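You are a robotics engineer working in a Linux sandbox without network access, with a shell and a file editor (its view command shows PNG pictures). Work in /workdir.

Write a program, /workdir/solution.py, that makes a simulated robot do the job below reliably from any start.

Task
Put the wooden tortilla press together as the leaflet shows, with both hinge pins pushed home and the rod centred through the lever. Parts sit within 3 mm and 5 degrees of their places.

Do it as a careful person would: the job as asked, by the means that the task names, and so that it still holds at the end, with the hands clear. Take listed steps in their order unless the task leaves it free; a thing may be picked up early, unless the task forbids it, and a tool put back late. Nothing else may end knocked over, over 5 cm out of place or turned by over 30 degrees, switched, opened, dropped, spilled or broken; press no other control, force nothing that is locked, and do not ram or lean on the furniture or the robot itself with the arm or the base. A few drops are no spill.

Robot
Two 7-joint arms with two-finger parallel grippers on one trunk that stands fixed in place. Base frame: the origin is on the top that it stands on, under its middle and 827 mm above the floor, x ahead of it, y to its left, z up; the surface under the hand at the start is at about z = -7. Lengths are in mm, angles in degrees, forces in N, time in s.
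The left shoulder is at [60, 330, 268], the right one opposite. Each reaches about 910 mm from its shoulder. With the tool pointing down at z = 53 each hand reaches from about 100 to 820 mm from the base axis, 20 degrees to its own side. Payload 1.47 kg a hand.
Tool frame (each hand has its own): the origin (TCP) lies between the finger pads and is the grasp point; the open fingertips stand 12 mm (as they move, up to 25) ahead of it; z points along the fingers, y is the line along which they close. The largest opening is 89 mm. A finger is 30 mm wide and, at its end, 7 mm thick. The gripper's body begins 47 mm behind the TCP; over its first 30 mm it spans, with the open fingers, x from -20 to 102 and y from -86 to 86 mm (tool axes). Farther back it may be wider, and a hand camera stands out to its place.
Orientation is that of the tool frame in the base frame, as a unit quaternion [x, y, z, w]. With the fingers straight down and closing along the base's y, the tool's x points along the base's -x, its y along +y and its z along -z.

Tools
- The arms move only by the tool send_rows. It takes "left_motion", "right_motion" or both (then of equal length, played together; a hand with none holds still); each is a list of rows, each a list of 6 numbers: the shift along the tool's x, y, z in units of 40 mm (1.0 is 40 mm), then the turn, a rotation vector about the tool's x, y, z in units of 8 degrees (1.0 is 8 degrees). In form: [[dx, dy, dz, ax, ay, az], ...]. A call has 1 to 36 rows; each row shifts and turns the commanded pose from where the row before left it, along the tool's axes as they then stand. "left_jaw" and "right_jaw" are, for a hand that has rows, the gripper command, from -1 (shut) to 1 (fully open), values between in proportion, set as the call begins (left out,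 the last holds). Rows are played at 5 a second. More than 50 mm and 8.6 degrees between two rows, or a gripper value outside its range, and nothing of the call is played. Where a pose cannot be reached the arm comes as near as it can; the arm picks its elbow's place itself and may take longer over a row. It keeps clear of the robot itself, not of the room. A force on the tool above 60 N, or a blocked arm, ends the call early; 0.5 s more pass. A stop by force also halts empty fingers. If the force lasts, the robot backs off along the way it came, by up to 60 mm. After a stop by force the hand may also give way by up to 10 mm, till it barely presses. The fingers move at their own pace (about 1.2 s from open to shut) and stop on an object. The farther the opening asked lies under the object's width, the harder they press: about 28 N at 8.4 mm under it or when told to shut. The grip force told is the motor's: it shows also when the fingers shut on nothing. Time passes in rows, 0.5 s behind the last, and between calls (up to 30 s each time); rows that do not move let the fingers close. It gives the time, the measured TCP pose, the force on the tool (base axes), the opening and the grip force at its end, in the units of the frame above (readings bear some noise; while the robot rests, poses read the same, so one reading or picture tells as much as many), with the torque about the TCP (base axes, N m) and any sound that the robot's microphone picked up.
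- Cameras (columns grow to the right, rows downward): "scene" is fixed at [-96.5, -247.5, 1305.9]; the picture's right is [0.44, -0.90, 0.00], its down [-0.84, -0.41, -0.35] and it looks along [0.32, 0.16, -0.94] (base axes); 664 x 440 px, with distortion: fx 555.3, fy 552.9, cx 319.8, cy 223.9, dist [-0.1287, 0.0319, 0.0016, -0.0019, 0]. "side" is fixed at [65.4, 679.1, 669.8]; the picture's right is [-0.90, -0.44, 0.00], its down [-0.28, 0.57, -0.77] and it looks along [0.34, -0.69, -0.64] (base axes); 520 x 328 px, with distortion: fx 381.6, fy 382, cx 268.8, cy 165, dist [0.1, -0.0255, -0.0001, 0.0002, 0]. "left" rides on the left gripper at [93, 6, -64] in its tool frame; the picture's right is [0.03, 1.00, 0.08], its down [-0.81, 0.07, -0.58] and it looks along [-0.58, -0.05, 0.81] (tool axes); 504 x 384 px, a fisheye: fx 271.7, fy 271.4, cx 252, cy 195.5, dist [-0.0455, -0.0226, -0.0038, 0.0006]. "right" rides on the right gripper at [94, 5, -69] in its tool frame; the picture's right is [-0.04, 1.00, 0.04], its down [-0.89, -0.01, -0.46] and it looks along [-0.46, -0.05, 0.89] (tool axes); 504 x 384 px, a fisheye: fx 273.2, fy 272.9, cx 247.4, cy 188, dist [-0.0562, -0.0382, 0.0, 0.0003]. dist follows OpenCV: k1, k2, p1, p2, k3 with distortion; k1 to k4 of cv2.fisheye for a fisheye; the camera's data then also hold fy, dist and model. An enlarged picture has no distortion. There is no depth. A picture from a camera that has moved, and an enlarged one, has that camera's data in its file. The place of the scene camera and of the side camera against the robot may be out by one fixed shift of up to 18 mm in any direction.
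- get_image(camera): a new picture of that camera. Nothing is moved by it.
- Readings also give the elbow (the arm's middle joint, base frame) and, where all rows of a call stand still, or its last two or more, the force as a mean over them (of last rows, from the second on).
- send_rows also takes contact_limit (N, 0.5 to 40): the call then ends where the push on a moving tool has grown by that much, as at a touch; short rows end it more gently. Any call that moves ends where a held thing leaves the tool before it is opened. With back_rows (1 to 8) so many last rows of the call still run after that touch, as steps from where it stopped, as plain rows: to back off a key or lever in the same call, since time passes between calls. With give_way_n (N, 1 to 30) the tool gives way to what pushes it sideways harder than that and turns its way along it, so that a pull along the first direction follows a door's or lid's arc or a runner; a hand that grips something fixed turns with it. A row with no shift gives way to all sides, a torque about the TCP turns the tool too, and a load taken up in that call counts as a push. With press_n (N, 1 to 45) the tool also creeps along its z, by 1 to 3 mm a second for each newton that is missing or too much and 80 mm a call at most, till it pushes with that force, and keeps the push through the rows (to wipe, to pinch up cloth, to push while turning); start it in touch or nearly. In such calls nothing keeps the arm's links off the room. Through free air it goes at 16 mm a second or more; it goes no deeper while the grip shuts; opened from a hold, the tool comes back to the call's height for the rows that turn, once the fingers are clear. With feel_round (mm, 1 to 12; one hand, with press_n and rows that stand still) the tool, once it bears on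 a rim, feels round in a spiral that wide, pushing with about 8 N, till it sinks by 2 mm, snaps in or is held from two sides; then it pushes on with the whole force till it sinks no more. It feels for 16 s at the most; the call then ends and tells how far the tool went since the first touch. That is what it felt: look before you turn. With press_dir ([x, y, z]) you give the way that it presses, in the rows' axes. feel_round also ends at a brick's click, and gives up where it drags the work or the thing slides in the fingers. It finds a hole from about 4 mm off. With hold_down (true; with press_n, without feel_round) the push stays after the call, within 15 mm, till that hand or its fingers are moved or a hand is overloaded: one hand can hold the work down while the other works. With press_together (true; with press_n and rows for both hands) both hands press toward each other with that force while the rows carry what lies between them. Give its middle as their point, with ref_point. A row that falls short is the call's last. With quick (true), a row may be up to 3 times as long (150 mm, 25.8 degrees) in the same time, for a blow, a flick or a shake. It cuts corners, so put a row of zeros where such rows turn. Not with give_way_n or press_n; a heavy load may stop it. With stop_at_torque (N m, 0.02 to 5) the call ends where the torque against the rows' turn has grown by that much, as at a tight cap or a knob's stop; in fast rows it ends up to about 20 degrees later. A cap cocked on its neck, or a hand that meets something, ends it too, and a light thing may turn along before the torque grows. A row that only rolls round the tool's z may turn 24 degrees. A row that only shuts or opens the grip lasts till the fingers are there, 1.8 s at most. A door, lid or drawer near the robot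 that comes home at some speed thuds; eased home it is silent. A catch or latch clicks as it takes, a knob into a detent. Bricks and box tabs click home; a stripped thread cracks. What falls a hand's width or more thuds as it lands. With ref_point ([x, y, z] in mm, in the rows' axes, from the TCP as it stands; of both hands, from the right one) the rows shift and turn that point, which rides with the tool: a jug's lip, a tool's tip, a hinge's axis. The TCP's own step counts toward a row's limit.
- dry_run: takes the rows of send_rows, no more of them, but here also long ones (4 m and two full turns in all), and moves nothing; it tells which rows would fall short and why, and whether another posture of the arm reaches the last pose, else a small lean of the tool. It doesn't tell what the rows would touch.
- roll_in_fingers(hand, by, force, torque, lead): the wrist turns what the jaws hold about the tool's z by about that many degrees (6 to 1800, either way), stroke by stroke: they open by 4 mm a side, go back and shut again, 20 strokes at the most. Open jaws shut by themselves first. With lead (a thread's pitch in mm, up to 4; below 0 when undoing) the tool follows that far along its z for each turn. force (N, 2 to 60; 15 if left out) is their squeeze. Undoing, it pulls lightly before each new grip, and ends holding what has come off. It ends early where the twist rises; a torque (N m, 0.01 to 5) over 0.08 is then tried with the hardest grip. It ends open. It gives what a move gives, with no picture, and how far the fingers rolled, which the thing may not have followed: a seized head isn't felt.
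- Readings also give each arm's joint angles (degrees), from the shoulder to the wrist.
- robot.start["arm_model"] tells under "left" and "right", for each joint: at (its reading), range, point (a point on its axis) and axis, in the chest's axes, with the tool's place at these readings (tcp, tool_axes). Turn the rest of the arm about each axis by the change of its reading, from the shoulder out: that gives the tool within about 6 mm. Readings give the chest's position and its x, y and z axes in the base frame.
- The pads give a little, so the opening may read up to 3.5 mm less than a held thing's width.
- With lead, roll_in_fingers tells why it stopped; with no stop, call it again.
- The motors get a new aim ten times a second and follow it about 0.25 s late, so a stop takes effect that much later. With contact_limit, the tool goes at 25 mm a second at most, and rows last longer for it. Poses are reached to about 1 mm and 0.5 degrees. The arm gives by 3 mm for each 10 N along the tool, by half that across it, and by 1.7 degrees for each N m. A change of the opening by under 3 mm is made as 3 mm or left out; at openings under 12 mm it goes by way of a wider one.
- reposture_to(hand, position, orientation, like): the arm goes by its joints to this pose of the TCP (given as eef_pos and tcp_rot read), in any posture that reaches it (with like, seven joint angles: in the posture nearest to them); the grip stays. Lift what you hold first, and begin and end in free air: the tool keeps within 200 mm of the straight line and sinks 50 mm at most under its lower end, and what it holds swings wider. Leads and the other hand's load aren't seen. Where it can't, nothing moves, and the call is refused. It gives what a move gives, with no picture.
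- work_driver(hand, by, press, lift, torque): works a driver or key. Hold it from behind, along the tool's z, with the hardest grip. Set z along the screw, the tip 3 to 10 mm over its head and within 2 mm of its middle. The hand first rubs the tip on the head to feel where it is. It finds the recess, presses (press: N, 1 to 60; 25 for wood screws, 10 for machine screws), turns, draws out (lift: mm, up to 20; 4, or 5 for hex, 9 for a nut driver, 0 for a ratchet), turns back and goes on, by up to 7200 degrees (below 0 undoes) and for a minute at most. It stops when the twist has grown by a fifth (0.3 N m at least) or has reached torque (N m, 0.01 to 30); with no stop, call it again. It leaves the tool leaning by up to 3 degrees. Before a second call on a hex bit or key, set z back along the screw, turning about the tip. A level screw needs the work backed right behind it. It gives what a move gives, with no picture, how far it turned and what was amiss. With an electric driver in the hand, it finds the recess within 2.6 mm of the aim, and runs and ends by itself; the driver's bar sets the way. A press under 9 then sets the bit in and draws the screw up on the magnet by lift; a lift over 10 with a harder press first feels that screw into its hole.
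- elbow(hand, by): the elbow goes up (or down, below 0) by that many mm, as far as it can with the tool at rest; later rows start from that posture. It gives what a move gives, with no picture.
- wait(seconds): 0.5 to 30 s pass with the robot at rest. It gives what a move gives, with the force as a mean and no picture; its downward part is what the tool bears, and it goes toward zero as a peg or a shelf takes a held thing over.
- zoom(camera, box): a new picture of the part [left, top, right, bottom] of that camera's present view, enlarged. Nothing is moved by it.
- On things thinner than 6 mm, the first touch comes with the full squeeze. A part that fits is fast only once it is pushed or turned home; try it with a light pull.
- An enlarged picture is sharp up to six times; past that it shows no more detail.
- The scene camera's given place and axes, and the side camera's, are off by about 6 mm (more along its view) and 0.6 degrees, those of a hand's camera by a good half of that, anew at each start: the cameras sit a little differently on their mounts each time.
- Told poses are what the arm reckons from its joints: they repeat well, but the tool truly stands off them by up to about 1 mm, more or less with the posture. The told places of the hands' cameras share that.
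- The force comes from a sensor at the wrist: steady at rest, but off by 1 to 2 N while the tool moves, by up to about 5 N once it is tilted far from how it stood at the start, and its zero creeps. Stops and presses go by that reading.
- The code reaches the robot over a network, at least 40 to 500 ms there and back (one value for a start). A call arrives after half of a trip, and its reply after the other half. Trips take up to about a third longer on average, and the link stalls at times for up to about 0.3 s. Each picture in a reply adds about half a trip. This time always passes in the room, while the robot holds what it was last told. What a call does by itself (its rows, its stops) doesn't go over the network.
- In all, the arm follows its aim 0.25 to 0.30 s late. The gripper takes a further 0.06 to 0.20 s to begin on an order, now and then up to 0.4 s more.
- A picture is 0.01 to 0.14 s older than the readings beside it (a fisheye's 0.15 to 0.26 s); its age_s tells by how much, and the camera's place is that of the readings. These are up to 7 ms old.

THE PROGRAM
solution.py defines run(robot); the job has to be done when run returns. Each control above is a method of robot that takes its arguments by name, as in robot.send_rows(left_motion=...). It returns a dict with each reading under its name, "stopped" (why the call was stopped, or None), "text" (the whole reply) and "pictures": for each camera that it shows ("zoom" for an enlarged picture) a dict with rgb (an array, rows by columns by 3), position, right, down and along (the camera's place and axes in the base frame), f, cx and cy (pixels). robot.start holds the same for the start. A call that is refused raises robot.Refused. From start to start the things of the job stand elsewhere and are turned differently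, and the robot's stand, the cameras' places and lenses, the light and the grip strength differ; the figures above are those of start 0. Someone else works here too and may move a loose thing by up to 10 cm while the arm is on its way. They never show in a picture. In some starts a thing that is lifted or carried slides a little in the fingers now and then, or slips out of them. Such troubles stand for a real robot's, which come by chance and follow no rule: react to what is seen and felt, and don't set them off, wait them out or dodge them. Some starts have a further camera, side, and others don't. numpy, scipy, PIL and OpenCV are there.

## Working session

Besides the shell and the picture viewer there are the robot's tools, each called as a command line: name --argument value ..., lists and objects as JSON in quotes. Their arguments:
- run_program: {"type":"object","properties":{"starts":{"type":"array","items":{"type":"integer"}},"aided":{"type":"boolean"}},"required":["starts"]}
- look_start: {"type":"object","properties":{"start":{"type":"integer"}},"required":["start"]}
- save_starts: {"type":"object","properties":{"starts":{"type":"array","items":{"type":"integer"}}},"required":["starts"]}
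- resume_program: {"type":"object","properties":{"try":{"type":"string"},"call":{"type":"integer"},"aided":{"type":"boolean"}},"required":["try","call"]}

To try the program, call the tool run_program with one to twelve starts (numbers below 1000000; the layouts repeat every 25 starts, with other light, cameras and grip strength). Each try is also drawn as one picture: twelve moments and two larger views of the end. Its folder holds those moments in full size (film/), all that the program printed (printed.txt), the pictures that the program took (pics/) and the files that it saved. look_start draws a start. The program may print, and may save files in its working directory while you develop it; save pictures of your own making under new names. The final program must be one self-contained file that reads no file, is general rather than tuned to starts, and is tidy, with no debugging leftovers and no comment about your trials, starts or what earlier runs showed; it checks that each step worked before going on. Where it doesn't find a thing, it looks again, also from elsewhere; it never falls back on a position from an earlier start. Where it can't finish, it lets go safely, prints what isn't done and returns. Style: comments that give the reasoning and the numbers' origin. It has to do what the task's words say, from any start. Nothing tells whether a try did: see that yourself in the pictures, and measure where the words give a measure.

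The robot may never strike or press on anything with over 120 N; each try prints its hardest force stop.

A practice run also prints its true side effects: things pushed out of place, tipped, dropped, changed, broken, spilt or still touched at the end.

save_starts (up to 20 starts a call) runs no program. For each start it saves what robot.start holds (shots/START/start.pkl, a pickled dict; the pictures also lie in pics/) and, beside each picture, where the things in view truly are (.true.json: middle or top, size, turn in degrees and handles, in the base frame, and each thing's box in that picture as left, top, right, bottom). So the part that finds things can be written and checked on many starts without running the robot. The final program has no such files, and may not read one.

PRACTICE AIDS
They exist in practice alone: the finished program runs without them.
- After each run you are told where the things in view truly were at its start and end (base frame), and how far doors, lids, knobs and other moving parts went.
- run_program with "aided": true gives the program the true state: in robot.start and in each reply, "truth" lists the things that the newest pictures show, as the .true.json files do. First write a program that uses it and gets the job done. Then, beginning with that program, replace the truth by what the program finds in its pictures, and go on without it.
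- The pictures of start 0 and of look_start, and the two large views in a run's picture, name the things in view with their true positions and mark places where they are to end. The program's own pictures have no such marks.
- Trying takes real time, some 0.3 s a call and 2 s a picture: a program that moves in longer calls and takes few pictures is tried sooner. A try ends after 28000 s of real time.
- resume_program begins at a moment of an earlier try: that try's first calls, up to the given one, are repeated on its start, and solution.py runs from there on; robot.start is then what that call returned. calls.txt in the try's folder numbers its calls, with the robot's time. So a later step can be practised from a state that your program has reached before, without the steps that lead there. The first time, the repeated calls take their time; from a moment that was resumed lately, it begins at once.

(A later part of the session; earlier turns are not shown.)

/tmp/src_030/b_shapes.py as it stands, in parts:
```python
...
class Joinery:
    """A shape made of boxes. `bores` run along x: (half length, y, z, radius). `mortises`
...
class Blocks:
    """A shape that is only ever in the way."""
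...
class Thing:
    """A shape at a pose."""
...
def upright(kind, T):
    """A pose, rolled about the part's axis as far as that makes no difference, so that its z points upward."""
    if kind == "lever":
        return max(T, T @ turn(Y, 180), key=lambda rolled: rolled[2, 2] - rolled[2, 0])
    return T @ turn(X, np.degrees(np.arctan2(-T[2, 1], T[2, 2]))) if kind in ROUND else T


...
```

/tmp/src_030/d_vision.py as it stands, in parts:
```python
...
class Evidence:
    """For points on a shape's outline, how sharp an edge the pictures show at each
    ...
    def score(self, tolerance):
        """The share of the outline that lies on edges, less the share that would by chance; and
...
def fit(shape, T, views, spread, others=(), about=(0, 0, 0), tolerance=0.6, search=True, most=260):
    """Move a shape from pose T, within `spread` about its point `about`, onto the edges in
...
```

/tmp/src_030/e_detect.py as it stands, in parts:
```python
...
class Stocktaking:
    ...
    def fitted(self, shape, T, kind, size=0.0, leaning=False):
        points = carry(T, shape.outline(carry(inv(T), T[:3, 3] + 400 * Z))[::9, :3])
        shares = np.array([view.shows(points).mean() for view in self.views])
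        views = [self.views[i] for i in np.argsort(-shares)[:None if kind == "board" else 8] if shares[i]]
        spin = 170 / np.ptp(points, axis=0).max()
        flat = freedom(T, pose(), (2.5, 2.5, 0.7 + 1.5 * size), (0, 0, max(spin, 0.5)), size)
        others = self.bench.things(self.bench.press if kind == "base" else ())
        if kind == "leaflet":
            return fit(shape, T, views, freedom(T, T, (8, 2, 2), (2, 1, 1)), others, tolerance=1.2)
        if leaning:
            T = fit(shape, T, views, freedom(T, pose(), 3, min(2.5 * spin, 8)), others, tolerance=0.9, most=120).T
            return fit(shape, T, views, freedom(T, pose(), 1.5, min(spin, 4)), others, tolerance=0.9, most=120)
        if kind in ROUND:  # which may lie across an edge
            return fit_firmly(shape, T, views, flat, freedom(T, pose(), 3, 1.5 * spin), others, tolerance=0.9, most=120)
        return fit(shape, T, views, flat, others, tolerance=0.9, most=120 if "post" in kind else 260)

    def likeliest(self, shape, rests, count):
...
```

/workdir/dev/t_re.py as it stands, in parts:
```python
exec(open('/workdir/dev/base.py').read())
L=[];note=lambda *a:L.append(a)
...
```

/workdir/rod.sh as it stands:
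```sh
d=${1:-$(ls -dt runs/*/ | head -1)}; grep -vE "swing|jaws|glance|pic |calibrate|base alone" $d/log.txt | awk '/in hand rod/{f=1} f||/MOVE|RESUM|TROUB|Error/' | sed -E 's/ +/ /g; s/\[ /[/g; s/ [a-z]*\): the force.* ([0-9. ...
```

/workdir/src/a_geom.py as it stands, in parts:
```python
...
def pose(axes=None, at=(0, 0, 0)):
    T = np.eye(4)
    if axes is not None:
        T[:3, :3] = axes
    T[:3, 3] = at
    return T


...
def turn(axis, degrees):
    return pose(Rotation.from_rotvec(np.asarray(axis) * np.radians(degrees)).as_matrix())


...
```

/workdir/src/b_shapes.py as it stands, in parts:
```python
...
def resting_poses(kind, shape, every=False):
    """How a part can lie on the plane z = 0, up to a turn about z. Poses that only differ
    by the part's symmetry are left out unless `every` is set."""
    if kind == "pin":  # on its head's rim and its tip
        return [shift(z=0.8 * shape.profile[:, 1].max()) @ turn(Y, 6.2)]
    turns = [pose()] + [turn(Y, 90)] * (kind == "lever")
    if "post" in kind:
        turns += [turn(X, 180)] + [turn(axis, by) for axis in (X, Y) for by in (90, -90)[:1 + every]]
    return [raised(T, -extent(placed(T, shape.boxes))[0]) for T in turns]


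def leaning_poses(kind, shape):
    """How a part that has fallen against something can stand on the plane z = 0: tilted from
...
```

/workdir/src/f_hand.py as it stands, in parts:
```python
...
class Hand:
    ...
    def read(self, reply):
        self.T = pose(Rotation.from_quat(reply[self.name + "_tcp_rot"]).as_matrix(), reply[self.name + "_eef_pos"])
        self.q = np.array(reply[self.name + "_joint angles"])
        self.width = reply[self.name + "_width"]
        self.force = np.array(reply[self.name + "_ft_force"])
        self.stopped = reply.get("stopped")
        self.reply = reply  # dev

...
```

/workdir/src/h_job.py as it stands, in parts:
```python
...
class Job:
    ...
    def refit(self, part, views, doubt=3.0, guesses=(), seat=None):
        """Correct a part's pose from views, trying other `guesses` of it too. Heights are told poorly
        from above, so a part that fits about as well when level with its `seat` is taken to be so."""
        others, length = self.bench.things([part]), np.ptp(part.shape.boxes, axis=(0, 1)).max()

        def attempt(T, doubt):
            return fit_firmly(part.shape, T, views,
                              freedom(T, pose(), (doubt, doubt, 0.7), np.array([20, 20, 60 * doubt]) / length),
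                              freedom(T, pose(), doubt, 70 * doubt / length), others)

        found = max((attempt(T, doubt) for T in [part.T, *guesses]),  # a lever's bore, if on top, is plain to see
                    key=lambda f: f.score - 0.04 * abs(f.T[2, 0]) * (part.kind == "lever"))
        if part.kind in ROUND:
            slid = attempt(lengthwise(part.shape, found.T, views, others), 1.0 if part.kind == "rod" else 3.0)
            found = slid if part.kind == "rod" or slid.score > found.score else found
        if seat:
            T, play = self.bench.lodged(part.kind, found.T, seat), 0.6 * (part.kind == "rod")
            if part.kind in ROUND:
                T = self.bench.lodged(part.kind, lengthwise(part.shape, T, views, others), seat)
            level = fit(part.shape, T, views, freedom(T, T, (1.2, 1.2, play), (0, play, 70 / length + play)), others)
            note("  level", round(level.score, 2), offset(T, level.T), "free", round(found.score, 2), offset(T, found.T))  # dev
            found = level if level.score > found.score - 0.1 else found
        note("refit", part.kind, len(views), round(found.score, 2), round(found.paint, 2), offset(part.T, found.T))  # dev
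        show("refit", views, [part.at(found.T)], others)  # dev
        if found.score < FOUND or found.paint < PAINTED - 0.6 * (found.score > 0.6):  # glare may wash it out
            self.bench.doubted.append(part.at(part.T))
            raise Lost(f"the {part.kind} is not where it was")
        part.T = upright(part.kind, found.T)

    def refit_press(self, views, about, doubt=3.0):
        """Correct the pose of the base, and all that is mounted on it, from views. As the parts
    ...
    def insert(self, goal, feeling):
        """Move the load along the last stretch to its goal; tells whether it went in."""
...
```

```bash
cd /workdir && cat > /tmp/e.py <<'EOF'
import sys;sys.path.insert(0,'/workdir');from sub import *
s=open('src/d_vision.py').read()
s+='''

def end_for_end(shape, T, views, others):
    """A post's body fits either way round, so turn the post if its other end shows more of a tenon."""
    tenon, body = Joinery(1, shape.boxes[1:]), Thing("post", Blocks(shape.boxes[:1]), T)
    turned = T @ pose(at=shape.boxes[0].sum(0)) @ turn(X, 180)
    here, there = (Evidence(tenon, P, views, 5, [body, *others]).score(0.8)[0] for P in (T, turned))
    return turned if there > max(here + 0.15, 0.3) else T
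'''
open('src/d_vision.py','w').write(s)
sub('src/h_job.py',('''        part.T = upright(part.kind, found.T)

    def refit_press''','''        part.T = end_for_end(part.shape, found.T, views, others) if "post" in part.kind else upright(part.kind, found.T)

    def refit_press'''))
sub('src/e_detect.py',('''        return fit(shape, T, views, flat, others, tolerance=0.9, most=120 if "post" in kind else 260)
''','''        if "post" in kind:
            found = fit(shape, T, views, flat, others, tolerance=0.9, most=120)
            T = end_for_end(shape, found.T, views, others) if found.score > self.SEEN else found.T
            return found if T is found.T else fit(shape, T, views, 0 * flat, others, tolerance=0.9, search=False, most=120)
        return fit(shape, T, views, flat, others, tolerance=0.9)
'''))
EOF
python /tmp/e.py && ALL=1 python dev/t_re.py 032_start28:1 030_start28:1 | grep -E "post|missing"; for s in 1 6 5 9 25; do echo == $s; bash rod.sh runs/032_start$s | grep -v "refit\|level\|MOVE [tlp]" | awk '/Traceback/{exit} {print}' | cut -c1-105; done
```

```text
032_start28:1 missing [] 54 s
tall post 2 1.62 0.86 0.76 1.0 False [ 350.63 -277.24   50.09] [0. 0. 1.] err 0.7
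tall post 1 1.3 0.71 0.6 1.0 False [ 598.43 -271.8    11.83] [-0. -1. -0.] err 0.5
tall post 0 0.64 0.41 0.22 1.0 False [186.59 -13.55  50.08] [0. 0. 1.] err 310.0
short post 2 1.66 0.87 0.79 1.0 False [ 288.75 -324.97   28.56] [0. 0. 1.] err 0.6
short post 1 1.6 0.83 0.77 1.0 False [ 522.67 -304.45   28.45] [0. 0. 1.] err 0.9
short post 0 0.83 0.56 0.27 1.0 False [169.65 -17.15  18.89] [0. 0. 1.] err 330.3
030_start28:1 missing [] 53 s
tall post 2 1.6 0.85 0.75 1.0 False [ 350.61 -277.02   50.06] [0. 0. 1.] err 0.6
tall post 1 1.29 0.7 0.59 1.0 False [ 598.38 -271.38   12.  ] [ 0. -1. -0.] err 0.7
tall post 0 0.63 0.45 0.18 1.0 False [185.11   5.93  50.14] [0. 0. 1.] err 327.5
short post 2 1.67 0.87 0.8 1.0 False [ 288.8  -324.67   28.5 ] [0. 0. 1.] err 0.6
short post 1 1.62 0.84 0.78 1.0 False [ 522.76 -304.01   28.64] [0. 0. 1.] err 1.0
short post 0 0.86 0.56 0.3 1.0 False [175.64   7.32  28.9 ] [0. 0. 1.] err 351.1
== 1
 530 MOVE rod left 6.01 [231.01 -247.27 34.88] -> [328.33 150.81 89.3 ] True lean 1 15 [-4. 0 17.94] [1. 
 577 in hand rod 0.8 0.999 [0.08 0.04 3.16 0 -0.63 0.45]
 580 glide l [-0.1 -14.9 48.1] err [0.51 -0.9 0.15] F [1. 0 -0.4] w 7.5 410.3
 582 in hand rod 0.78 1.0 [0 -0.04 0.01 0 0 0.01]
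 584 glide l [3.9 0 0.] err [0.77 -0.82 0.5] F [1. 0 -0.6] w 7.5 412.8
 587 glide l [36.5 0.3 0.3] err [-27.78 -0.98 -0.14] F [1.6 -0.4 -0.4] w 7.5 STOP 415.5
 588 glide l [-0.5 -0.2 0.7] err [0.77 -0.64 0.97] F [1.3 0 -0.8] w 7.5 416.4
 589 glide l [28.3 0.2 0.2] err [-27.12 -0.71 0.67] F [1.3 -0.1 -1.6] w 7.5 STOP 417.6
 590 glide l [-0.5 -0.3 -1.5] err [-0.28 -0.98 -0.04] F [1.4 0.3 -0.6] w 7.5 418.6
 592 glide l [27.6 0.2 0.2] err [-27.78 -1.36 -0.42] F [1.9 -0.1 -0.6] w 7.5 STOP 420.0
 594 glide l [-0.5 1.6 1.3] err [0.05 -1.07 -0.4] F [1. -0.2 -0.6] w 7.5 421.2
 595 glide l [28.3 0.2 0.2] err [-27.63 -1.36 -0.55] F [1.8 0 -0.6] w 7.5 STOP 422.6
 597 glide l [-0.5 -2.4 0.1] err [0.27 -0.93 0.32] F [0.8 0 -0.5] w 7.5 423.8
 598 glide l [28.1 0.2 0.2] err [-27.24 -1.18 -0.75] F [1.7 0.2 -0.7] w 7.5 STOP 425.2
 600 glide l [-0.5 1.9 -1.9] err [0.2 -1.17 -0.08] F [1.5 0 -0.6] w 7.5 426.4
 602 glide l [27.8 0.2 0.2] err [-27.44 -1.58 -0.37] F [1.9 -0.7 -0.7] w 7.5 STOP 427.9
 603 glide l [-0.5 -0.1 3.] err [0.89 -0.71 0.19] F [0.9 -0.3 -0.9] w 7.5 429.3
 606 glide l [27.9 0.2 0.2] err [-25.18 -0.88 0.8] F [1.3 0.1 -1.2] w 7.5 STOP 431.0
 607 glide l [-0.5 -2.1 -2.5] err [-0.39 -0.74 1.63] F [2.3 1. -3.3] w 7.5 432.4
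 609 glide l [25.7 0.2 0.2] err [-25.86 -1. 1.29] F [2.3 0.2 -3.2] w 7.5 STOP 433.8
 611 glide l [-0.5 3.5 0.5] err [0.05 -1.24 1.12] F [2.4 -0.2 -3. ] w 7.5 435.3
 613 glide l [26.4 0.2 0.2] err [-24.79 -1.64 1.37] F [1.7 0 -2.6] w 7.5 STOP 436.8
 614 glide l [-0.5 -3.1 2.1] err [-0.43 -0.74 0.36] F [0.8 0.1 -0.2] w 7.5 438.2
 621 glide l [25.3 0.2 0.2] err [-8.62 -1.03 -0.29] F [1.9 -0.3 -0.9] w 7.5 STOP 443.8
 623 glide l [-0.5 0.9 -3.9] err [0.39 -0.8 0.43] F [1.1 -0.2 -1.3] w 7.5 445.4
 625 glide l [9.1 0.1 0.1] err [-7.88 -1.19 -0.87] F [1.9 -0.1 -1. ] w 7.5 STOP 446.9
 627 glide l [-0.5 2. 3.6] err [0.13 -0.97 -0.03] F [1.8 -0.2 -0.4] w 7.5 448.5
 629 glide l [8.4 0.1 0.1] err [-7.91 -1.46 -0.32] F [2.8 -0.1 -1. ] w 7.5 STOP 450.0
 631 glide l [-0.5 -4.2 -1.4] err [0.13 -0.95 0.13] F [0.9 0.1 -1.2] w 7.5 451.6
 632 glide l [8.4 0.1 0.1] err [-7.66 -1.04 -1.19] F [1.7 0.3 -1.1] w 7.5 STOP 453.2
 635 glide l [-0.5 4.2 -1.9] err [0.51 -1. -0.72] F [1.3 0.3 -0.9] w 7.5 454.8
 636 glide l [8.2 0.1 0.1] err [-7.24 -1.32 -0.86] F [2.4 0.1 -0.8] w 7.5 STOP 456.3
 638 glide l [0.2 0 -35.] err [0.46 -1.18 -0.87] F [1. 0.1 -0.3] w 17.2 458.7
 639 glide l [0.1 3.7 -13.9] err [0.06 -1.29 -0.58] F [0.6 -0.2 -0.2] w 17.2 459.5
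 647 SEEN rod [59.38 2.58 4.49]
 647 MOVE rod left 0.74 [403.13 159.99 100.31] -> [282.18 145.86 90.07] True lean 4 0 [-61.28 0 17.33] [1
 652 glide l [0 0.1 53.7] err [-0.28 0.14 -0.23] F [0.7 0 -0.1] w 0.0 478.1
 653 glide l [5. -0.2 -0.4] err [-0.45 -0.62 -0.88] F [2.8 0.3 0.9] w 0.0 479.3
 654 glide l [9.9 -0.5 -0.9] err [-8.95 0.48 -0.69] F [2.6 0.2 1.7] w 0.0 STOP 480.9
 656 glide l [-0.4 0 0.9] err [-0.29 -0.21 -1.25] F [2.9 0 2.2] w 0.0 481.7
 657 glide l [9.2 -0.4 -0.8] err [-9.12 0.06 -0.73] F [3. 0 1.9] w 0.0 STOP 483.2
 659 glide l [-0.7 -0.8 -1.6] err [-0.01 -0.35 -0.99] F [1.9 0.2 0.8] w 0.0 484.2
 660 glide l [9.4 -0.4 -0.8] err [-8.06 0.42 -0.54] F [2.7 0.1 1.8] w 0.0 STOP 485.6
 662 glide l [-0.3 2.2 1.] err [-0.77 -0.37 -1.18] F [2.7 -0.4 1.6] w 0.0 486.8
 663 glide l [8.4 -0.4 -0.8] err [-7.9 0.24 -0.93] F [3.3 -0.2 2.3] w 0.0 STOP 488.4
 665 glide l [-0.5 -2.7 0.9] err [-0.03 0.55 -1.65] F [4.2 0.9 2.6] w 0.0 489.6
 667 glide l [8.2 -0.4 -0.7] err [-7.59 0.19 -1.91] F [3.4 0.5 2.9] w 0.0 STOP 491.5
 669 glide l [-0.7 1.7 -2.8] err [0.18 -0.04 -0.89] F [2.8 -0.2 1.7] w 0.0 492.9
 671 glide l [7.8 -0.4 -0.7] err [-6.52 0.03 -0.99] F [3.4 0.4 1.1] w 0.0 STOP 494.5
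 672 glide l [-0.1 0.8 3.6] err [-0.88 -0.23 -2.93] F [4. 0.3 2.9] w 0.0 495.9
 674 glide l [6.9 -0.3 -0.6] err [-6.84 0.17 -4.02] F [2.7 0.2 1.9] w 0.0 STOP 497.6
 676 glide l [-0.9 -3.2 -2.2] err [-0.13 0.28 -3.46] F [1.7 0.1 0.6] w 0.0 499.0
 678 glide l [6.9 -0.3 -0.6] err [-5.38 0.15 -4.85] F [2.9 0.1 0.6] w 0.0 STOP 500.8
 680 glide l [-0.3 4.2 -0.5] err [-0.56 -0.52 -4.62] F [2.4 -0.1 0.5] w 0.0 502.4
 682 glide l [5.4 -0.3 -0.5] err [-4.5 -0.84 -4.73] F [3.1 0 0.7] w 0.0 STOP 504.2
 684 glide l [-0.3 -2.9 3.5] err [-1.23 0.19 -5.44] F [4.2 0.5 2.5] w 0.0 505.9
 686 glide l [4.5 -0.2 -0.4] err [-4.95 -0.24 -5.84] F [3.8 0.4 2. ] w 0.0 STOP 507.8
 688 glide l [-0.9 -0.1 -4.7] err [0.4 0.27 -3.84] F [1.8 -0.3 0.2] w 0.0 509.4
 690 glide l [4.9 -0.2 -0.4] err [-2.56 -0.54 -4.4] F [3.1 0.2 1. ] w 0.0 STOP 511.3
 692 glide l [0 3.5 3.6] err [-1.09 0.02 -5.61] F [4.3 -0.1 2.5] w 0.0 513.1
 694 glide l [2.6 -0.1 -0.2] err [-2.4 0.25 -6.47] F [6.8 0.2 2.6] w 0.0 514.5
 695 glide l [51.3 -4.9 -5.8] err [-53.08 4.73 -2.4] F [3.6 -0.1 1.2] w 0.0 STOP 515.8
 696 glide l [-0.4 0 0.9] err [-0.79 0.07 -8.34] F [3.6 0.1 1. ] w 0.0 516.7
 698 glide l [52.5 -5. -5.9] err [-52.54 4.37 -3.34] F [3.9 0.3 1.2] w 0.0 STOP 518.0
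 699 glide l [-0.8 -0.7 -1.6] err [-0.53 0.24 -7.6] F [2.8 0 0.5] w 0.0 519.0
 701 glide l [51.9 -5. -5.8] err [-51.81 4.77 -2.46] F [3.6 0.2 0.7] w 0.0 STOP 520.4
 702 glide l [-0.2 2.2 1.] err [-1.51 -0.61 -7.92] F [3.2 -0.4 1. ] w 0.0 521.6
 704 glide l [51.3 -4.9 -5.8] err [-51.62 4.02 -3.24] F [3.6 0 0.9] w 0.0 STOP 522.9
 705 glide l [-0.7 -2.7 0.9] err [-1.06 -0.1 -8.66] F [3.8 0.5 1.6] w 0.0 524.1
 707 glide l [51. -4.9 -5.7] err [-51.64 4.53 -3.12] F [3.8 0.4 1.1] w 0.0 STOP 525.4
 708 glide l [-0.7 1.7 -2.8] err [-0.89 -0.67 -7.66] F [1.3 -0.4 -0.1] w 0.0 526.8
 715 glide l [51.1 -4.9 -5.7] err [-1.16 0.41 -8.31] F [0.9 0.2 0 ] w 0.0 534.6
 715 glide l [-6. 0.3 0.5] err [-0.99 0.93 -8.95] F [1.1 -0.3 0.1] w 0.0 535.5
 716 glide l [0. 0 -46.5] err [-0.53 1.47 -9.27] F [1.4 -0.2 -0.2] w 0.0 536.5
 724 SEEN rod [54.46 2.5 4.82]
 724 MOVE rod left 0.71 [396.86 160.16 100.32] -> [280.86 145.77 90.21] True lean 4 0 [-61.28 0 17.33] [1
 730 glide l [0 0.1 53.6] err [0.01 0.09 -0.46] F [1.1 0.2 0.2] w 0.0 553.5
 731 glide l [5. -0.3 -0.5] err [-0.2 -0.12 -0.58] F [1.2 -0.2 -0.1] w 0.0 554.7
 733 glide l [9.9 -0.5 -1.] err [-6.34 0.66 -0.8] F [1.1 -0.1 -0.1] w 0.0 STOP 556.7
 734 glide l [-0.4 0 0.9] err [0.21 0.2 -0.89] F [1.3 0.1 -0.2] w 0.0 557.5
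 736 glide l [6.6 -0.4 -0.6] err [-5.7 0.22 -0.54] F [1.1 0 0.1] w 0.0 STOP 559.1
 737 glide l [-0.7 -0.8 -1.6] err [-0.94 -0.17 -0.75] F [1. 0 -0.2] w 0.0 560.1
 740 glide l [6.1 -0.3 -0.6] err [-3.5 0.47 -0.56] F [1.4 -0.1 0 ] w 0.0 STOP 562.0
 741 glide l [-0.3 2.2 1.] err [-0.52 0.59 -0.72] F [1. 0.2 0.1] w 0.0 563.2
 744 glide l [3.9 -0.2 -0.4] err [-0.64 0.04 -0.64] F [1.7 0 0.6] w 0.0 564.8
 747 glide l [46.4 -3.9 -4.7] err [-40.29 3.59 3.43] F [1.4 0 -0.2] w 0.0 STOP 566.8
 748 glide l [-0.4 0 0.9] err [0.15 0.32 -0.49] F [1.2 -0.1 0.2] w 0.0 567.6
 761 glide l [40.7 -3.5 -4.1] err [-1.58 0.76 -0.2] F [1.2 -0.3 -0.1] w 0.0 575.5
 762 glide l [-6. 0.3 0.6] err [-1.29 -0.08 0.12] F [1. 0 0.] w 0.0 576.3
 762 glide l [0. -0.1 -49.] err [-1.24 0.43 -0.46] F [1.2 0 -0.3] w 0.0 577.5
 771 SEEN rod [1.61 0.43 1.03]
== 6
 501 MOVE rod left 5.47 [239.76 -303.71 30.6 ] -> [249.26 -6.53 80.2 ] True lean 0 15 [-4. 0 17.92] [-1. 
 537 in hand rod 0.71 0.999 [-0.02 -0.15 2.5 0.01 1.63 0.72]
 541 glide l [0.1 15.7 52.] err [-0.3 -0.22 -0.42] F [-0.3 -0.7 -0.3] w 7.0 496.7
 543 in hand rod 0.85 1.0 [0.07 -0.05 1.27 0.01 -0.11 -0.09]
 545 glide l [-4. 0.1 -1.2] err [0.19 0.19 -0.1] F [-0.3 -0.8 -0.3] w 7.0 499.9
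 548 glide l [-34.1 -0.4 0.8] err [26.57 0.02 -0.85] F [-0.2 0.1 -0.3] w 7.0 STOP 502.9
 549 glide l [0.5 0.2 0.7] err [-0.27 -0.03 0.08] F [0. 0 0.1] w 7.0 503.9
 551 glide l [-27.1 -0.3 0.7] err [26.3 0.2 -1.09] F [-0.1 0.3 -0.2] w 7.0 STOP 505.5
 552 glide l [0.5 0.3 -1.6] err [0.19 -0.06 -0.12] F [-0.2 -0.5 -0.2] w 7.0 506.6
 554 glide l [-26.8 -0.3 0.7] err [25.97 0.13 -0.53] F [-0.1 0.6 -0.2] w 7.0 STOP 508.2
 555 glide l [0.5 -1.6 1.3] err [0.17 -0.06 -0.87] F [0.1 0 -0.3] w 7.0 509.5
 557 glide l [-26.5 -0.3 0.7] err [25.82 0.15 -1.07] F [0.1 0.8 -0.2] w 7.0 STOP 511.1
 559 glide l [0.5 2.4 0.1] err [0.07 -0.53 -0.89] F [-0.4 0.4 -0.2] w 7.0 512.4
 560 glide l [-26.3 -0.3 0.7] err [25.95 0.22 -1.24] F [-0.1 0.8 -0.4] w 7.0 STOP 514.0
 562 glide l [0.5 -1.9 -1.9] err [0.08 -0.2 -0.59] F [-0.2 -0.3 -0.4] w 7.0 515.4
 564 glide l [-26.5 -0.3 0.7] err [25.39 0.48 -1.12] F [0.1 1. -0.3] w 7.0 STOP 517.0
 566 glide l [0.6 0.1 3.] err [-0.03 0.02 0.12] F [-0.4 -0.2 -1. ] w 7.0 518.6
 568 glide l [-25.9 -0.3 0.6] err [23.16 0.3 -1.08] F [-0.3 -0.8 -0.8] w 7.0 STOP 520.8
 570 glide l [0.4 2.1 -2.5] err [-0.22 0.22 -0.23] F [-0.2 -0.8 -0.8] w 7.0 522.3
 576 glide l [-23.7 -0.3 0.6] err [9.09 0.09 -0.2] F [-0.2 0.1 -0.6] w 7.0 STOP 527.4
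 578 glide l [0.6 -3.5 0.5] err [0.03 0.1 0.03] F [-0.2 -0.8 -0.5] w 7.0 528.9
 580 glide l [-9.6 -0.1 0.2] err [7.57 0 0] F [-0.1 0.8 -0.9] w 7.0 STOP 530.9
 582 glide l [0.5 3.1 2.1] err [0.02 -0.43 -0.72] F [-0.2 -0.5 -0.6] w 7.0 532.5
 584 glide l [-8.1 -0.1 0.2] err [7.62 0.02 -0.59] F [-0.2 0.2 -0.5] w 7.0 STOP 534.0
 586 glide l [0.4 -0.9 -3.9] err [0.11 0.64 -0.82] F [-0.4 -0.8 -0.6] w 7.0 535.7
 588 glide l [-8.1 -0.1 0.2] err [6.95 0.09 -0.92] F [-0.2 0.3 -0.5] w 7.0 STOP 537.5
 590 glide l [0.6 -2. 3.6] err [-0.37 0.44 -1.37] F [0.3 0.9 0.1] w 7.0 539.3
 592 glide l [-7.5 -0.1 0.2] err [7.1 -0.17 -0.65] F [0. 0.5 -0.5] w 7.0 STOP 541.0
 594 glide l [0.4 4.2 -1.4] err [0.29 -0.43 -0.59] F [-0.3 -0.6 -0.5] w 7.0 542.8
 596 glide l [-7.6 -0.1 0.2] err [7. -0.39 -1.36] F [0. 0.7 -0.2] w 7.0 STOP 544.4
 598 glide l [0.5 -4.2 -1.9] err [-0.6 0.51 -1.45] F [-0.1 -0.5 -0.5] w 7.0 546.1
 600 glide l [-7.5 -0.1 0.2] err [6.31 -0.24 -0.78] F [-0.2 -0.3 -0.7] w 7.0 STOP 547.8
 602 glide l [-0.7 0 -35.] err [0.54 -0.1 -1.2] F [-0.3 -0.8 -0.2] w 16.6 550.3
 603 glide l [-0.4 -4.5 -16.8] err [-0.34 0.09 -1.29] F [-0.3 -0.9 0.1] w 16.6 551.2
 613 SEEN rod [52.01 1.04 6.45]
 613 MOVE rod left 0.77 [254.08 61.28 92.64] -> [243.33 -50.65 80.68] True lean 6 0 [-58.93 0 17.33] [-1.
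 619 glide l [0 -0.1 56.] err [-0.28 0.89 -0.82] F [0. -0.4 -0.2] w 0.0 572.4
 620 glide l [-5. 0.4 -0.3] err [-0.25 0.51 -0.81] F [0.1 0.3 0 ] w 0.0 STOP 574.1
 622 glide l [-9.6 0.7 -0.6] err [9.7 -0.24 0.1] F [0. -0.4 -0.3] w 0.0 STOP 575.5
 623 glide l [0.4 0 0.9] err [-0.11 0.28 -0.35] F [-0.1 -0.3 -0.2] w 0.0 576.4
 624 glide l [-10.1 0.8 -0.6] err [9.55 0.08 0.17] F [0.1 -0.3 -0.3] w 0.0 STOP 577.8
 625 glide l [0.7 0.7 -1.7] err [0.04 0.87 -0.75] F [-0.2 -0.3 -0.4] w 0.0 579.0
 626 glide l [-9.9 0.8 -0.6] err [9.01 -0.35 -0.04] F [0. -0.2 -0.2] w 0.0 STOP 580.4
 627 glide l [0.3 -2.3 1.] err [0.38 0.28 -0.31] F [-0.1 -0.3 -0.3] w 0.0 581.8
 628 glide l [-9.4 0.7 -0.6] err [8.88 -0.51 0.27] F [-0.1 0 -0.2] w 0.0 STOP 583.0
 629 glide l [0.7 2.7 0.9] err [-0.36 0.04 -1.09] F [-0.2 -0.1 -0.2] w 0.0 584.4
 631 glide l [-9.3 0.7 -0.6] err [8.61 -0.41 -0.51] F [-0.1 0.1 -0.3] w 0.0 STOP 585.7
 632 glide l [0.5 -1.7 -2.8] err [-0.1 0.25 -0.24] F [0. -0.3 -0.2] w 0.0 587.3
 634 glide l [-9. 0.7 -0.6] err [5.23 -0.11 0.12] F [0. -0.2 -0.2] w 0.0 STOP 589.4
 635 glide l [0.2 -0.8 3.6] err [0.94 0.51 -0.17] F [-0.1 -0.2 -0.2] w 0.0 590.9
 637 glide l [-5.7 0.4 -0.4] err [4.87 -0.18 0.18] F [0. -0.2 -0.3] w 0.0 STOP 592.5
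 638 glide l [0.9 3.2 -2.2] err [0.32 0.4 -0.17] F [-0.2 -0.3 -0.2] w 0.0 594.0
 640 glide l [-5.3 0.4 -0.3] err [-0.38 0.85 -0.54] F [0. -0.1 -0.2] w 0.0 596.2
 650 glide l [-44.1 1.2 -2.1] err [0.95 -1.08 -1.69] F [-0.2 -0.1 -0.3] w 0.0 604.2
 651 glide l [6. -0.5 0.4] err [0.57 0.3 -1.76] F [-0.2 -0.2 -0.3] w 0.0 605.1
 652 glide l [0 0.1 -52.8] err [0.71 -0.12 -2.37] F [-0.1 -0.3 -0.5] w 0.0 606.5
 661 SEEN rod [1.47 0.27 0.19]
== 5
 412 MOVE rod left 4.89 [255.75 -262.18 35.6 ] -> [260.98 -12.29 90.53] True lean 2 15 [-7. 0 17.94] [1. 
 445 in hand rod 0.73 1.0 [-0.05 -0.08 -0.05 0 -0.01 -0.07]
 448 glide l [0.7 14.3 51.3] err [-0.39 -0.28 0.91] F [0.5 -0.3 -1. ] w 7.6 410.1
 450 in hand rod 0.67 1.0 [-0.06 -0.02 -0.06 0 0. -0.02]
 451 glide l [4.1 0 0.1] err [0.06 0.33 0.35] F [-0.2 -0.7 -0.8] w 7.6 412.5
 459 glide l [39.6 -0.1 0.1] err [0.22 -0.03 0.55] F [0. -0.6 -0.7] w 7.6 420.5
 460 glide l [0.1 0 -35.] err [-0.48 -0.22 -0.32] F [0.4 -0.4 -0.3] w 17.3 422.5
 461 glide l [0. -5.1 -18.9] err [0.11 0.07 0.35] F [0.1 -0.7 -0.5] w 17.3 423.4
 469 SEEN rod [46.26 1.55 3.69]
 469 MOVE rod left 0.83 [261.49 -76.71 102.68] -> [261.28 31.98 90.89] True lean 4 0 [-61.44 0 17.33] [-1
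 476 glide l [0. 0 53.2] err [0.27 0.21 0.1] F [0.3 -0.4 -0.7] w 0.0 445.3
 477 glide l [-5. 0 -0.4] err [-0.34 -0.41 0.42] F [0.3 -0.7 -0.8] w 0.0 446.5
 479 glide l [-10. 0 -0.8] err [4.72 -0.23 -0.33] F [-0.2 -1.4 -0.3] w 0.0 STOP 448.9
 480 glide l [0.4 0 0.9] err [-0.17 -0.32 0.5] F [0.2 -1. -0.2] w 0.0 449.8
 482 glide l [-5.1 0 -0.4] err [3.52 -0.03 -0.96] F [0.6 -2.4 0.6] w 0.0 STOP 451.5
 483 glide l [0.6 0.8 -1.6] err [-0.04 0.38 0.19] F [0.8 -0.8 -0.7] w 0.0 452.5
 485 glide l [-3.9 0 -0.3] err [0.45 -0.23 0.22] F [0.5 -0.7 -0.4] w 0.0 454.1
 489 glide l [-38.4 -0.7 -2.4] err [32.04 0.5 0.72] F [0.4 -1.4 0 ] w 0.0 STOP 456.4
 490 glide l [0.4 0 0.9] err [0.73 -0.12 -0.84] F [0.5 -1.9 0.4] w 0.0 457.2
 491 glide l [-32.4 -0.6 -2.] err [32.24 0.5 0.29] F [0. -2.3 1. ] w 0.0 STOP 458.6
 493 glide l [0.6 0.8 -1.7] err [-0.38 0.28 0.04] F [0.5 -1.5 0.3] w 0.0 459.6
 495 glide l [-32.6 -0.6 -2.] err [31.02 0.6 0.88] F [0.9 -2.6 0.8] w 0.0 STOP 461.1
 496 glide l [0.5 -2.2 1.] err [0.39 0.33 -0.97] F [-0.5 -3.2 1.4] w 0.0 462.3
 499 glide l [-31.4 -0.6 -2.] err [30.03 0.53 -0.81] F [0.5 -3.2 1. ] w 0.0 STOP 464.3
 501 glide l [0.4 2.8 0.9] err [1.17 -0.8 -1.99] F [1.1 -3.8 2. ] w 0.0 465.6
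 503 glide l [-30.3 -0.6 -1.9] err [30.12 -0.22 -0.99] F [0.9 -2.3 1.7] w 0.0 STOP 467.2
 505 glide l [0.7 -1.6 -2.8] err [-1.01 0.03 -0.26] F [0.7 -0.6 -0.5] w 0.0 468.6
 515 glide l [-30.4 -0.6 -1.9] err [1.6 0.38 -2.26] F [0.7 -0.9 -0.6] w 0.0 476.5
 517 glide l [6. 0 0.5] err [1.62 0.8 -2.37] F [0.3 -0.2 -0.7] w 0.0 477.3
 517 glide l [0. 0 -47.3] err [1.22 1.6 -2.24] F [0.7 -0.5 -0.4] w 0.0 478.3
 527 SEEN rod [2.28 0.37 0.3 ]
 527 MOVE rod left 0.21 [260.7 -31.67 107.47] -> [261.63 31.96 89.62] True lean 0 0 [-61.44 0 17.33] [-1.
 532 glide l [0. 0 49.4] err [0.28 -0.37 -0.07] F [0.1 -0.6 0 ] w 0.0 497.7
 533 glide l [-5. -0.3 0.3] err [-0.24 -0.23 0.27] F [0.7 -0.8 -0.2] w 0.0 498.9
 534 glide l [-4.3 -0.3 0.2] err [0.32 -0.34 0.05] F [0.7 -1. 0.2] w 0.0 500.7
 535 glide l [6. 0.4 -0.3] err [0.15 0.75 -0.54] F [0.7 -0.2 -0.5] w 0.0 501.5
 536 glide l [0. 0 -49.6] err [-0.05 0.46 -0.24] F [0.3 -0.5 -0.2] w 0.0 502.8
 546 SEEN rod [0.8 0.38 0.27]
== 9
 509 TROUBLE Lost('the lever has been moved')
 676 MOVE rod left 5.75 [268.47 -241.24 30.69] -> [234.37 -79.07 82.32] True lean 0 0 [4. 0 17.93] [-1. 0
 715 in hand rod 0.88 0.999 [-0.11 -0.24 0.54 0.02 -0.17 0.54]
 718 glide l [0.1 -0.8 48.7] err [-0.08 -0.13 0.41] F [0.2 0.1 -0.2] w 7.1 604.3
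 720 in hand rod 0.82 0.999 [-0.01 -0.09 0.02 0.01 0 0.03]
 722 glide l [3.9 -0.2 0] err [0.35 -0.36 0.55] F [0.1 -0.1 -0.6] w 7.1 606.9
 729 glide l [35.2 0.3 0.2] err [0.67 -0.38 0.25] F [0.1 0.3 -0.6] w 7.1 614.7
 731 glide l [0.2 0 -35.] err [0.61 -0.67 0.05] F [0.6 0 0.1] w 17.2 617.0
 732 glide l [0.1 0 -13.7] err [0.79 -0.55 0.03] F [0. 0.3 -0.6] w 17.2 617.9
 741 SEEN rod [44.5 1.79 3.97]
 741 MOVE rod left 0.06 [173.78 -84.91 93.67] -> [278.63 -72.6 82.32] True lean 4 0 [60.01 0 17.33] [-1. 
 746 glide l [0. 0 55.3] err [0.08 0.37 -0.73] F [0.1 0.4 -0.5] w 0.0 635.4
 747 glide l [5. 0 -0.5] err [-0.44 0.1 -1.26] F [0.6 0.1 -0.5] w 0.0 636.6
 749 glide l [10. 0 -0.9] err [-7.07 0.12 -0.51] F [-0.4 -0.1 -0.3] w 0.0 STOP 638.5
 750 glide l [-0.4 0 0.9] err [-0.12 0.34 -1.04] F [0.1 -0.5 -0.3] w 0.0 639.4
 753 glide l [7.4 0 -0.7] err [-6.97 0.13 -0.84] F [0. -0.2 0.3] w 0.0 STOP 640.8
 754 glide l [-0.7 -0.8 -1.6] err [0.25 -0.24 -0.55] F [0.4 0 -0.3] w 0.0 641.9
 758 glide l [7.3 0 -0.7] err [-2.5 0.51 -1.06] F [-0.5 -0.3 0.1] w 0.0 STOP 644.3
 760 glide l [-0.4 2.2 1.] err [-0.35 0.22 -0.92] F [0.2 -0.2 -0.4] w 0.0 645.5
 762 glide l [2.8 0 -0.3] err [-1.73 0.6 -1.35] F [-0.4 0 -0.1] w 0.0 STOP 647.1
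 763 glide l [-0.4 -2.7 0.9] err [-0.46 0.23 -1.03] F [0.3 0.3 -0.4] w 0.0 648.3
 764 glide l [2.1 0 -0.2] err [0.19 0.15 -0.93] F [0.1 -0.2 -0.3] w 0.0 649.6
 766 glide l [36.5 1.2 -4.5] err [-35.6 -1.23 3.05] F [0.2 0.1 -0.4] w 0.0 STOP 650.9
 767 glide l [-0.4 0 0.9] err [0.04 -0.11 -1.08] F [0.3 0.3 -0.7] w 0.0 651.8
 779 glide l [35.8 1.1 -4.4] err [-0.45 -1.42 -0.18] F [0.5 -0.1 0.1] w 0.0 659.6
 781 glide l [-6. 0 0.6] err [-0.35 -1.11 -0.75] F [0.4 0.2 -0.2] w 0.0 660.5
 782 glide l [0 0 -51.8] err [-0.23 -1.3 -0.66] F [0.3 0.3 -0.1] w 0.0 661.7
 791 SEEN rod [1.57 0.42 0.19]
== 25
 450 MOVE rod left 4.63 [208.96 -270.3 35.29] -> [229.66 -37.2 89.62] True lean 0 0 [4. 0 17.95] [1. 0 -0
 481 in hand rod 0.91 1.001 [0.28 0.16 2.92 -0.01 -3.54 0.16]
 484 glide l [-1.1 0.1 43.4] err [0.01 -0.42 -0.42] F [0.1 0.2 -0.1] w 7.6 456.5
 486 in hand rod 0.68 1.0 [-0.02 0.05 -0.01 -0.01 -0.01 0.01]
 487 glide l [-4. -0.1 -0.2] err [0.23 -1.19 -0.11] F [-0.1 0.2 -0.4] w 7.6 459.1
 495 glide l [-36.9 -0.1 -2.2] err [1.19 -0.81 -1.36] F [0. 0 -0.8] w 7.6 467.0
 497 glide l [2. 0 -34.9] err [0.41 -0.28 -1.3] F [-0.3 0.4 -0.3] w 17.2 469.3
 497 glide l [0.5 0 -9.2] err [0.46 -0.28 -2.16] F [0.1 0.2 -0.1] w 17.2 470.2
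 507 SEEN rod [47.47 1.23 3.97]
 507 MOVE rod left 0.13 [227.68 -101.64 100.8 ] -> [231.47 8.61 89. ] True lean 4 0 [61.81 0 17.33] [1. 0
 512 glide l [0 0 51.7] err [0.13 0.18 0.19] F [0.1 0.1 0 ] w 0.0 490.2
 513 glide l [-5. 0.1 -0.4] err [-0.09 0.1 -0.3] F [-0.1 0.1 -0.2] w 0.0 491.6
 515 glide l [-10. 0.3 -0.8] err [5.97 -0.17 0.01] F [-0.2 -0.4 0 ] w 0.0 STOP 493.7
 517 glide l [0.4 0 0.9] err [-0.11 -0.42 -0.04] F [-0.3 0.2 -0.1] w 0.0 494.7
 519 glide l [-6.4 0.2 -0.5] err [3.66 -0.26 -0.82] F [-0.5 -1.6 0.8] w 0.0 STOP 496.8
 521 glide l [0.7 0.8 -1.6] err [0.27 -0.18 0.14] F [-0.2 0.2 -0.1] w 0.0 498.0
 523 glide l [-4. 0.1 -0.3] err [0.31 -0.29 -0.03] F [0. -0.2 -0.1] w 0.0 499.9
 525 glide l [-39.6 0.2 -2.4] err [38.71 -0.27 1.93] F [-0.1 0 0.1] w 0.0 STOP 501.3
 525 glide l [0.4 0 0.9] err [0.25 -0.47 -0.44] F [-0.1 0.3 0 ] w 0.0 502.2
 536 glide l [-39.1 0.2 -2.3] err [-0.05 -0.4 -1.61] F [-0.2 0.2 0.1] w 0.0 510.1
 536 glide l [6. -0.2 0.5] err [0.09 -0.04 -1.49] F [-0.3 -0.2 -0.3] w 0.0 511.1
 537 glide l [0 0 -48.6] err [-0.33 -0.52 -1.44] F [-0.4 0.2 -0.4] w 0.0 512.5
 548 SEEN rod [0.77 0.04 0.14]
```

```bash
cd /workdir && for d in runs/032_* runs/030_* runs/027_*; do echo "$d: $(grep 'in hand' $d/log.txt | sed -E 's/[][]/ /g' | awk '{n=NF; z=$(n-3); p=$(n-1); if (z>0.9||z<-0.9||p>1.2||p<-1.2) printf "%s(%.1f,%.1f) ", $4, z, p}')"; done; python -c "
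import cv2,glob,numpy as np,re
ims=[]
for s in (1,6,25):
    d=f'runs/032_start{s}/';L=open(d+'log.txt').read().splitlines()
    i=[k for k,l in enumerate(L) if 'in hand rod' in l]
    ims.append(np.vstack([cv2.imread(glob.glob(d+f'f{int(L[k+1].split()[-1]):03d}_*.jpg')[0])[:,100:404] for k in i[:2]]))
cv2.imwrite('v/a1.png',cv2.resize(np.hstack(ims),None,fx=1.3,fy=1.3))
"
```

```text
runs/032_start1: rod(3.2,-0.6) 
runs/032_start25: rod(2.9,-3.5) 
runs/032_start28: plate(3.7,-18.1) rod(1.1,-1.6) 
runs/032_start5: tall(4.8,0.1) lever(2.1,0.9) 
runs/032_start6: tall(4.3,-0.4) rod(2.5,1.6) rod(1.3,-0.1) 
runs/032_start9: tall(0.8,-2.4) 
runs/030_start1: rod(-0.5,1.4) rod(1.4,-1.8) 
runs/030_start11: 
runs/030_start28: plate(3.8,-16.3) plate(3.6,-1.7) 
runs/030_start29: pin(-0.8,-1.2) tall(2.5,-0.2) lever(1.5,1.4) rod(4.7,-0.3) 
runs/030_start32: short(2.9,-0.2) short(2.7,0.6) pin(-1.9,4.3) lever(1.6,-0.5) 
runs/030_start34: short(1.1,0.1) pin(-1.0,-0.6) tall(1.1,-0.3) 
runs/030_start5: short(3.4,0.6) short(4.3,-0.4) pin(0.5,1.7) pin(0.6,2.3) rod(2.4,0.8) rod(1.4,-0.8) 
runs/030_start6: short(4.2,0.3) tall(4.8,0.1) 
runs/027_start1: 
runs/027_start11: 
runs/027_start2: short(2.3,1.1) short(10.3,12.0) tall(3.5,0.1) 
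runs/027_start25: lever(5.1,4.0) 
runs/027_start28: plate(1.3,-11.1) 
runs/027_start29: 
runs/027_start35: short(1.5,1.0) plate(6.6,-0.5) tall(2.2,-0.0) 
runs/027_start5: 
runs/027_start6: rod(3.5,1.0) rod(1.4,-0.4) 
runs/027_start7: lever(-0.1,2.8) 
runs/027_start8: short(0.6,1.5) 
runs/027_start9: short(2.0,0.2) pin(0.8,1.8) rod(1.3,-1.9) 
```

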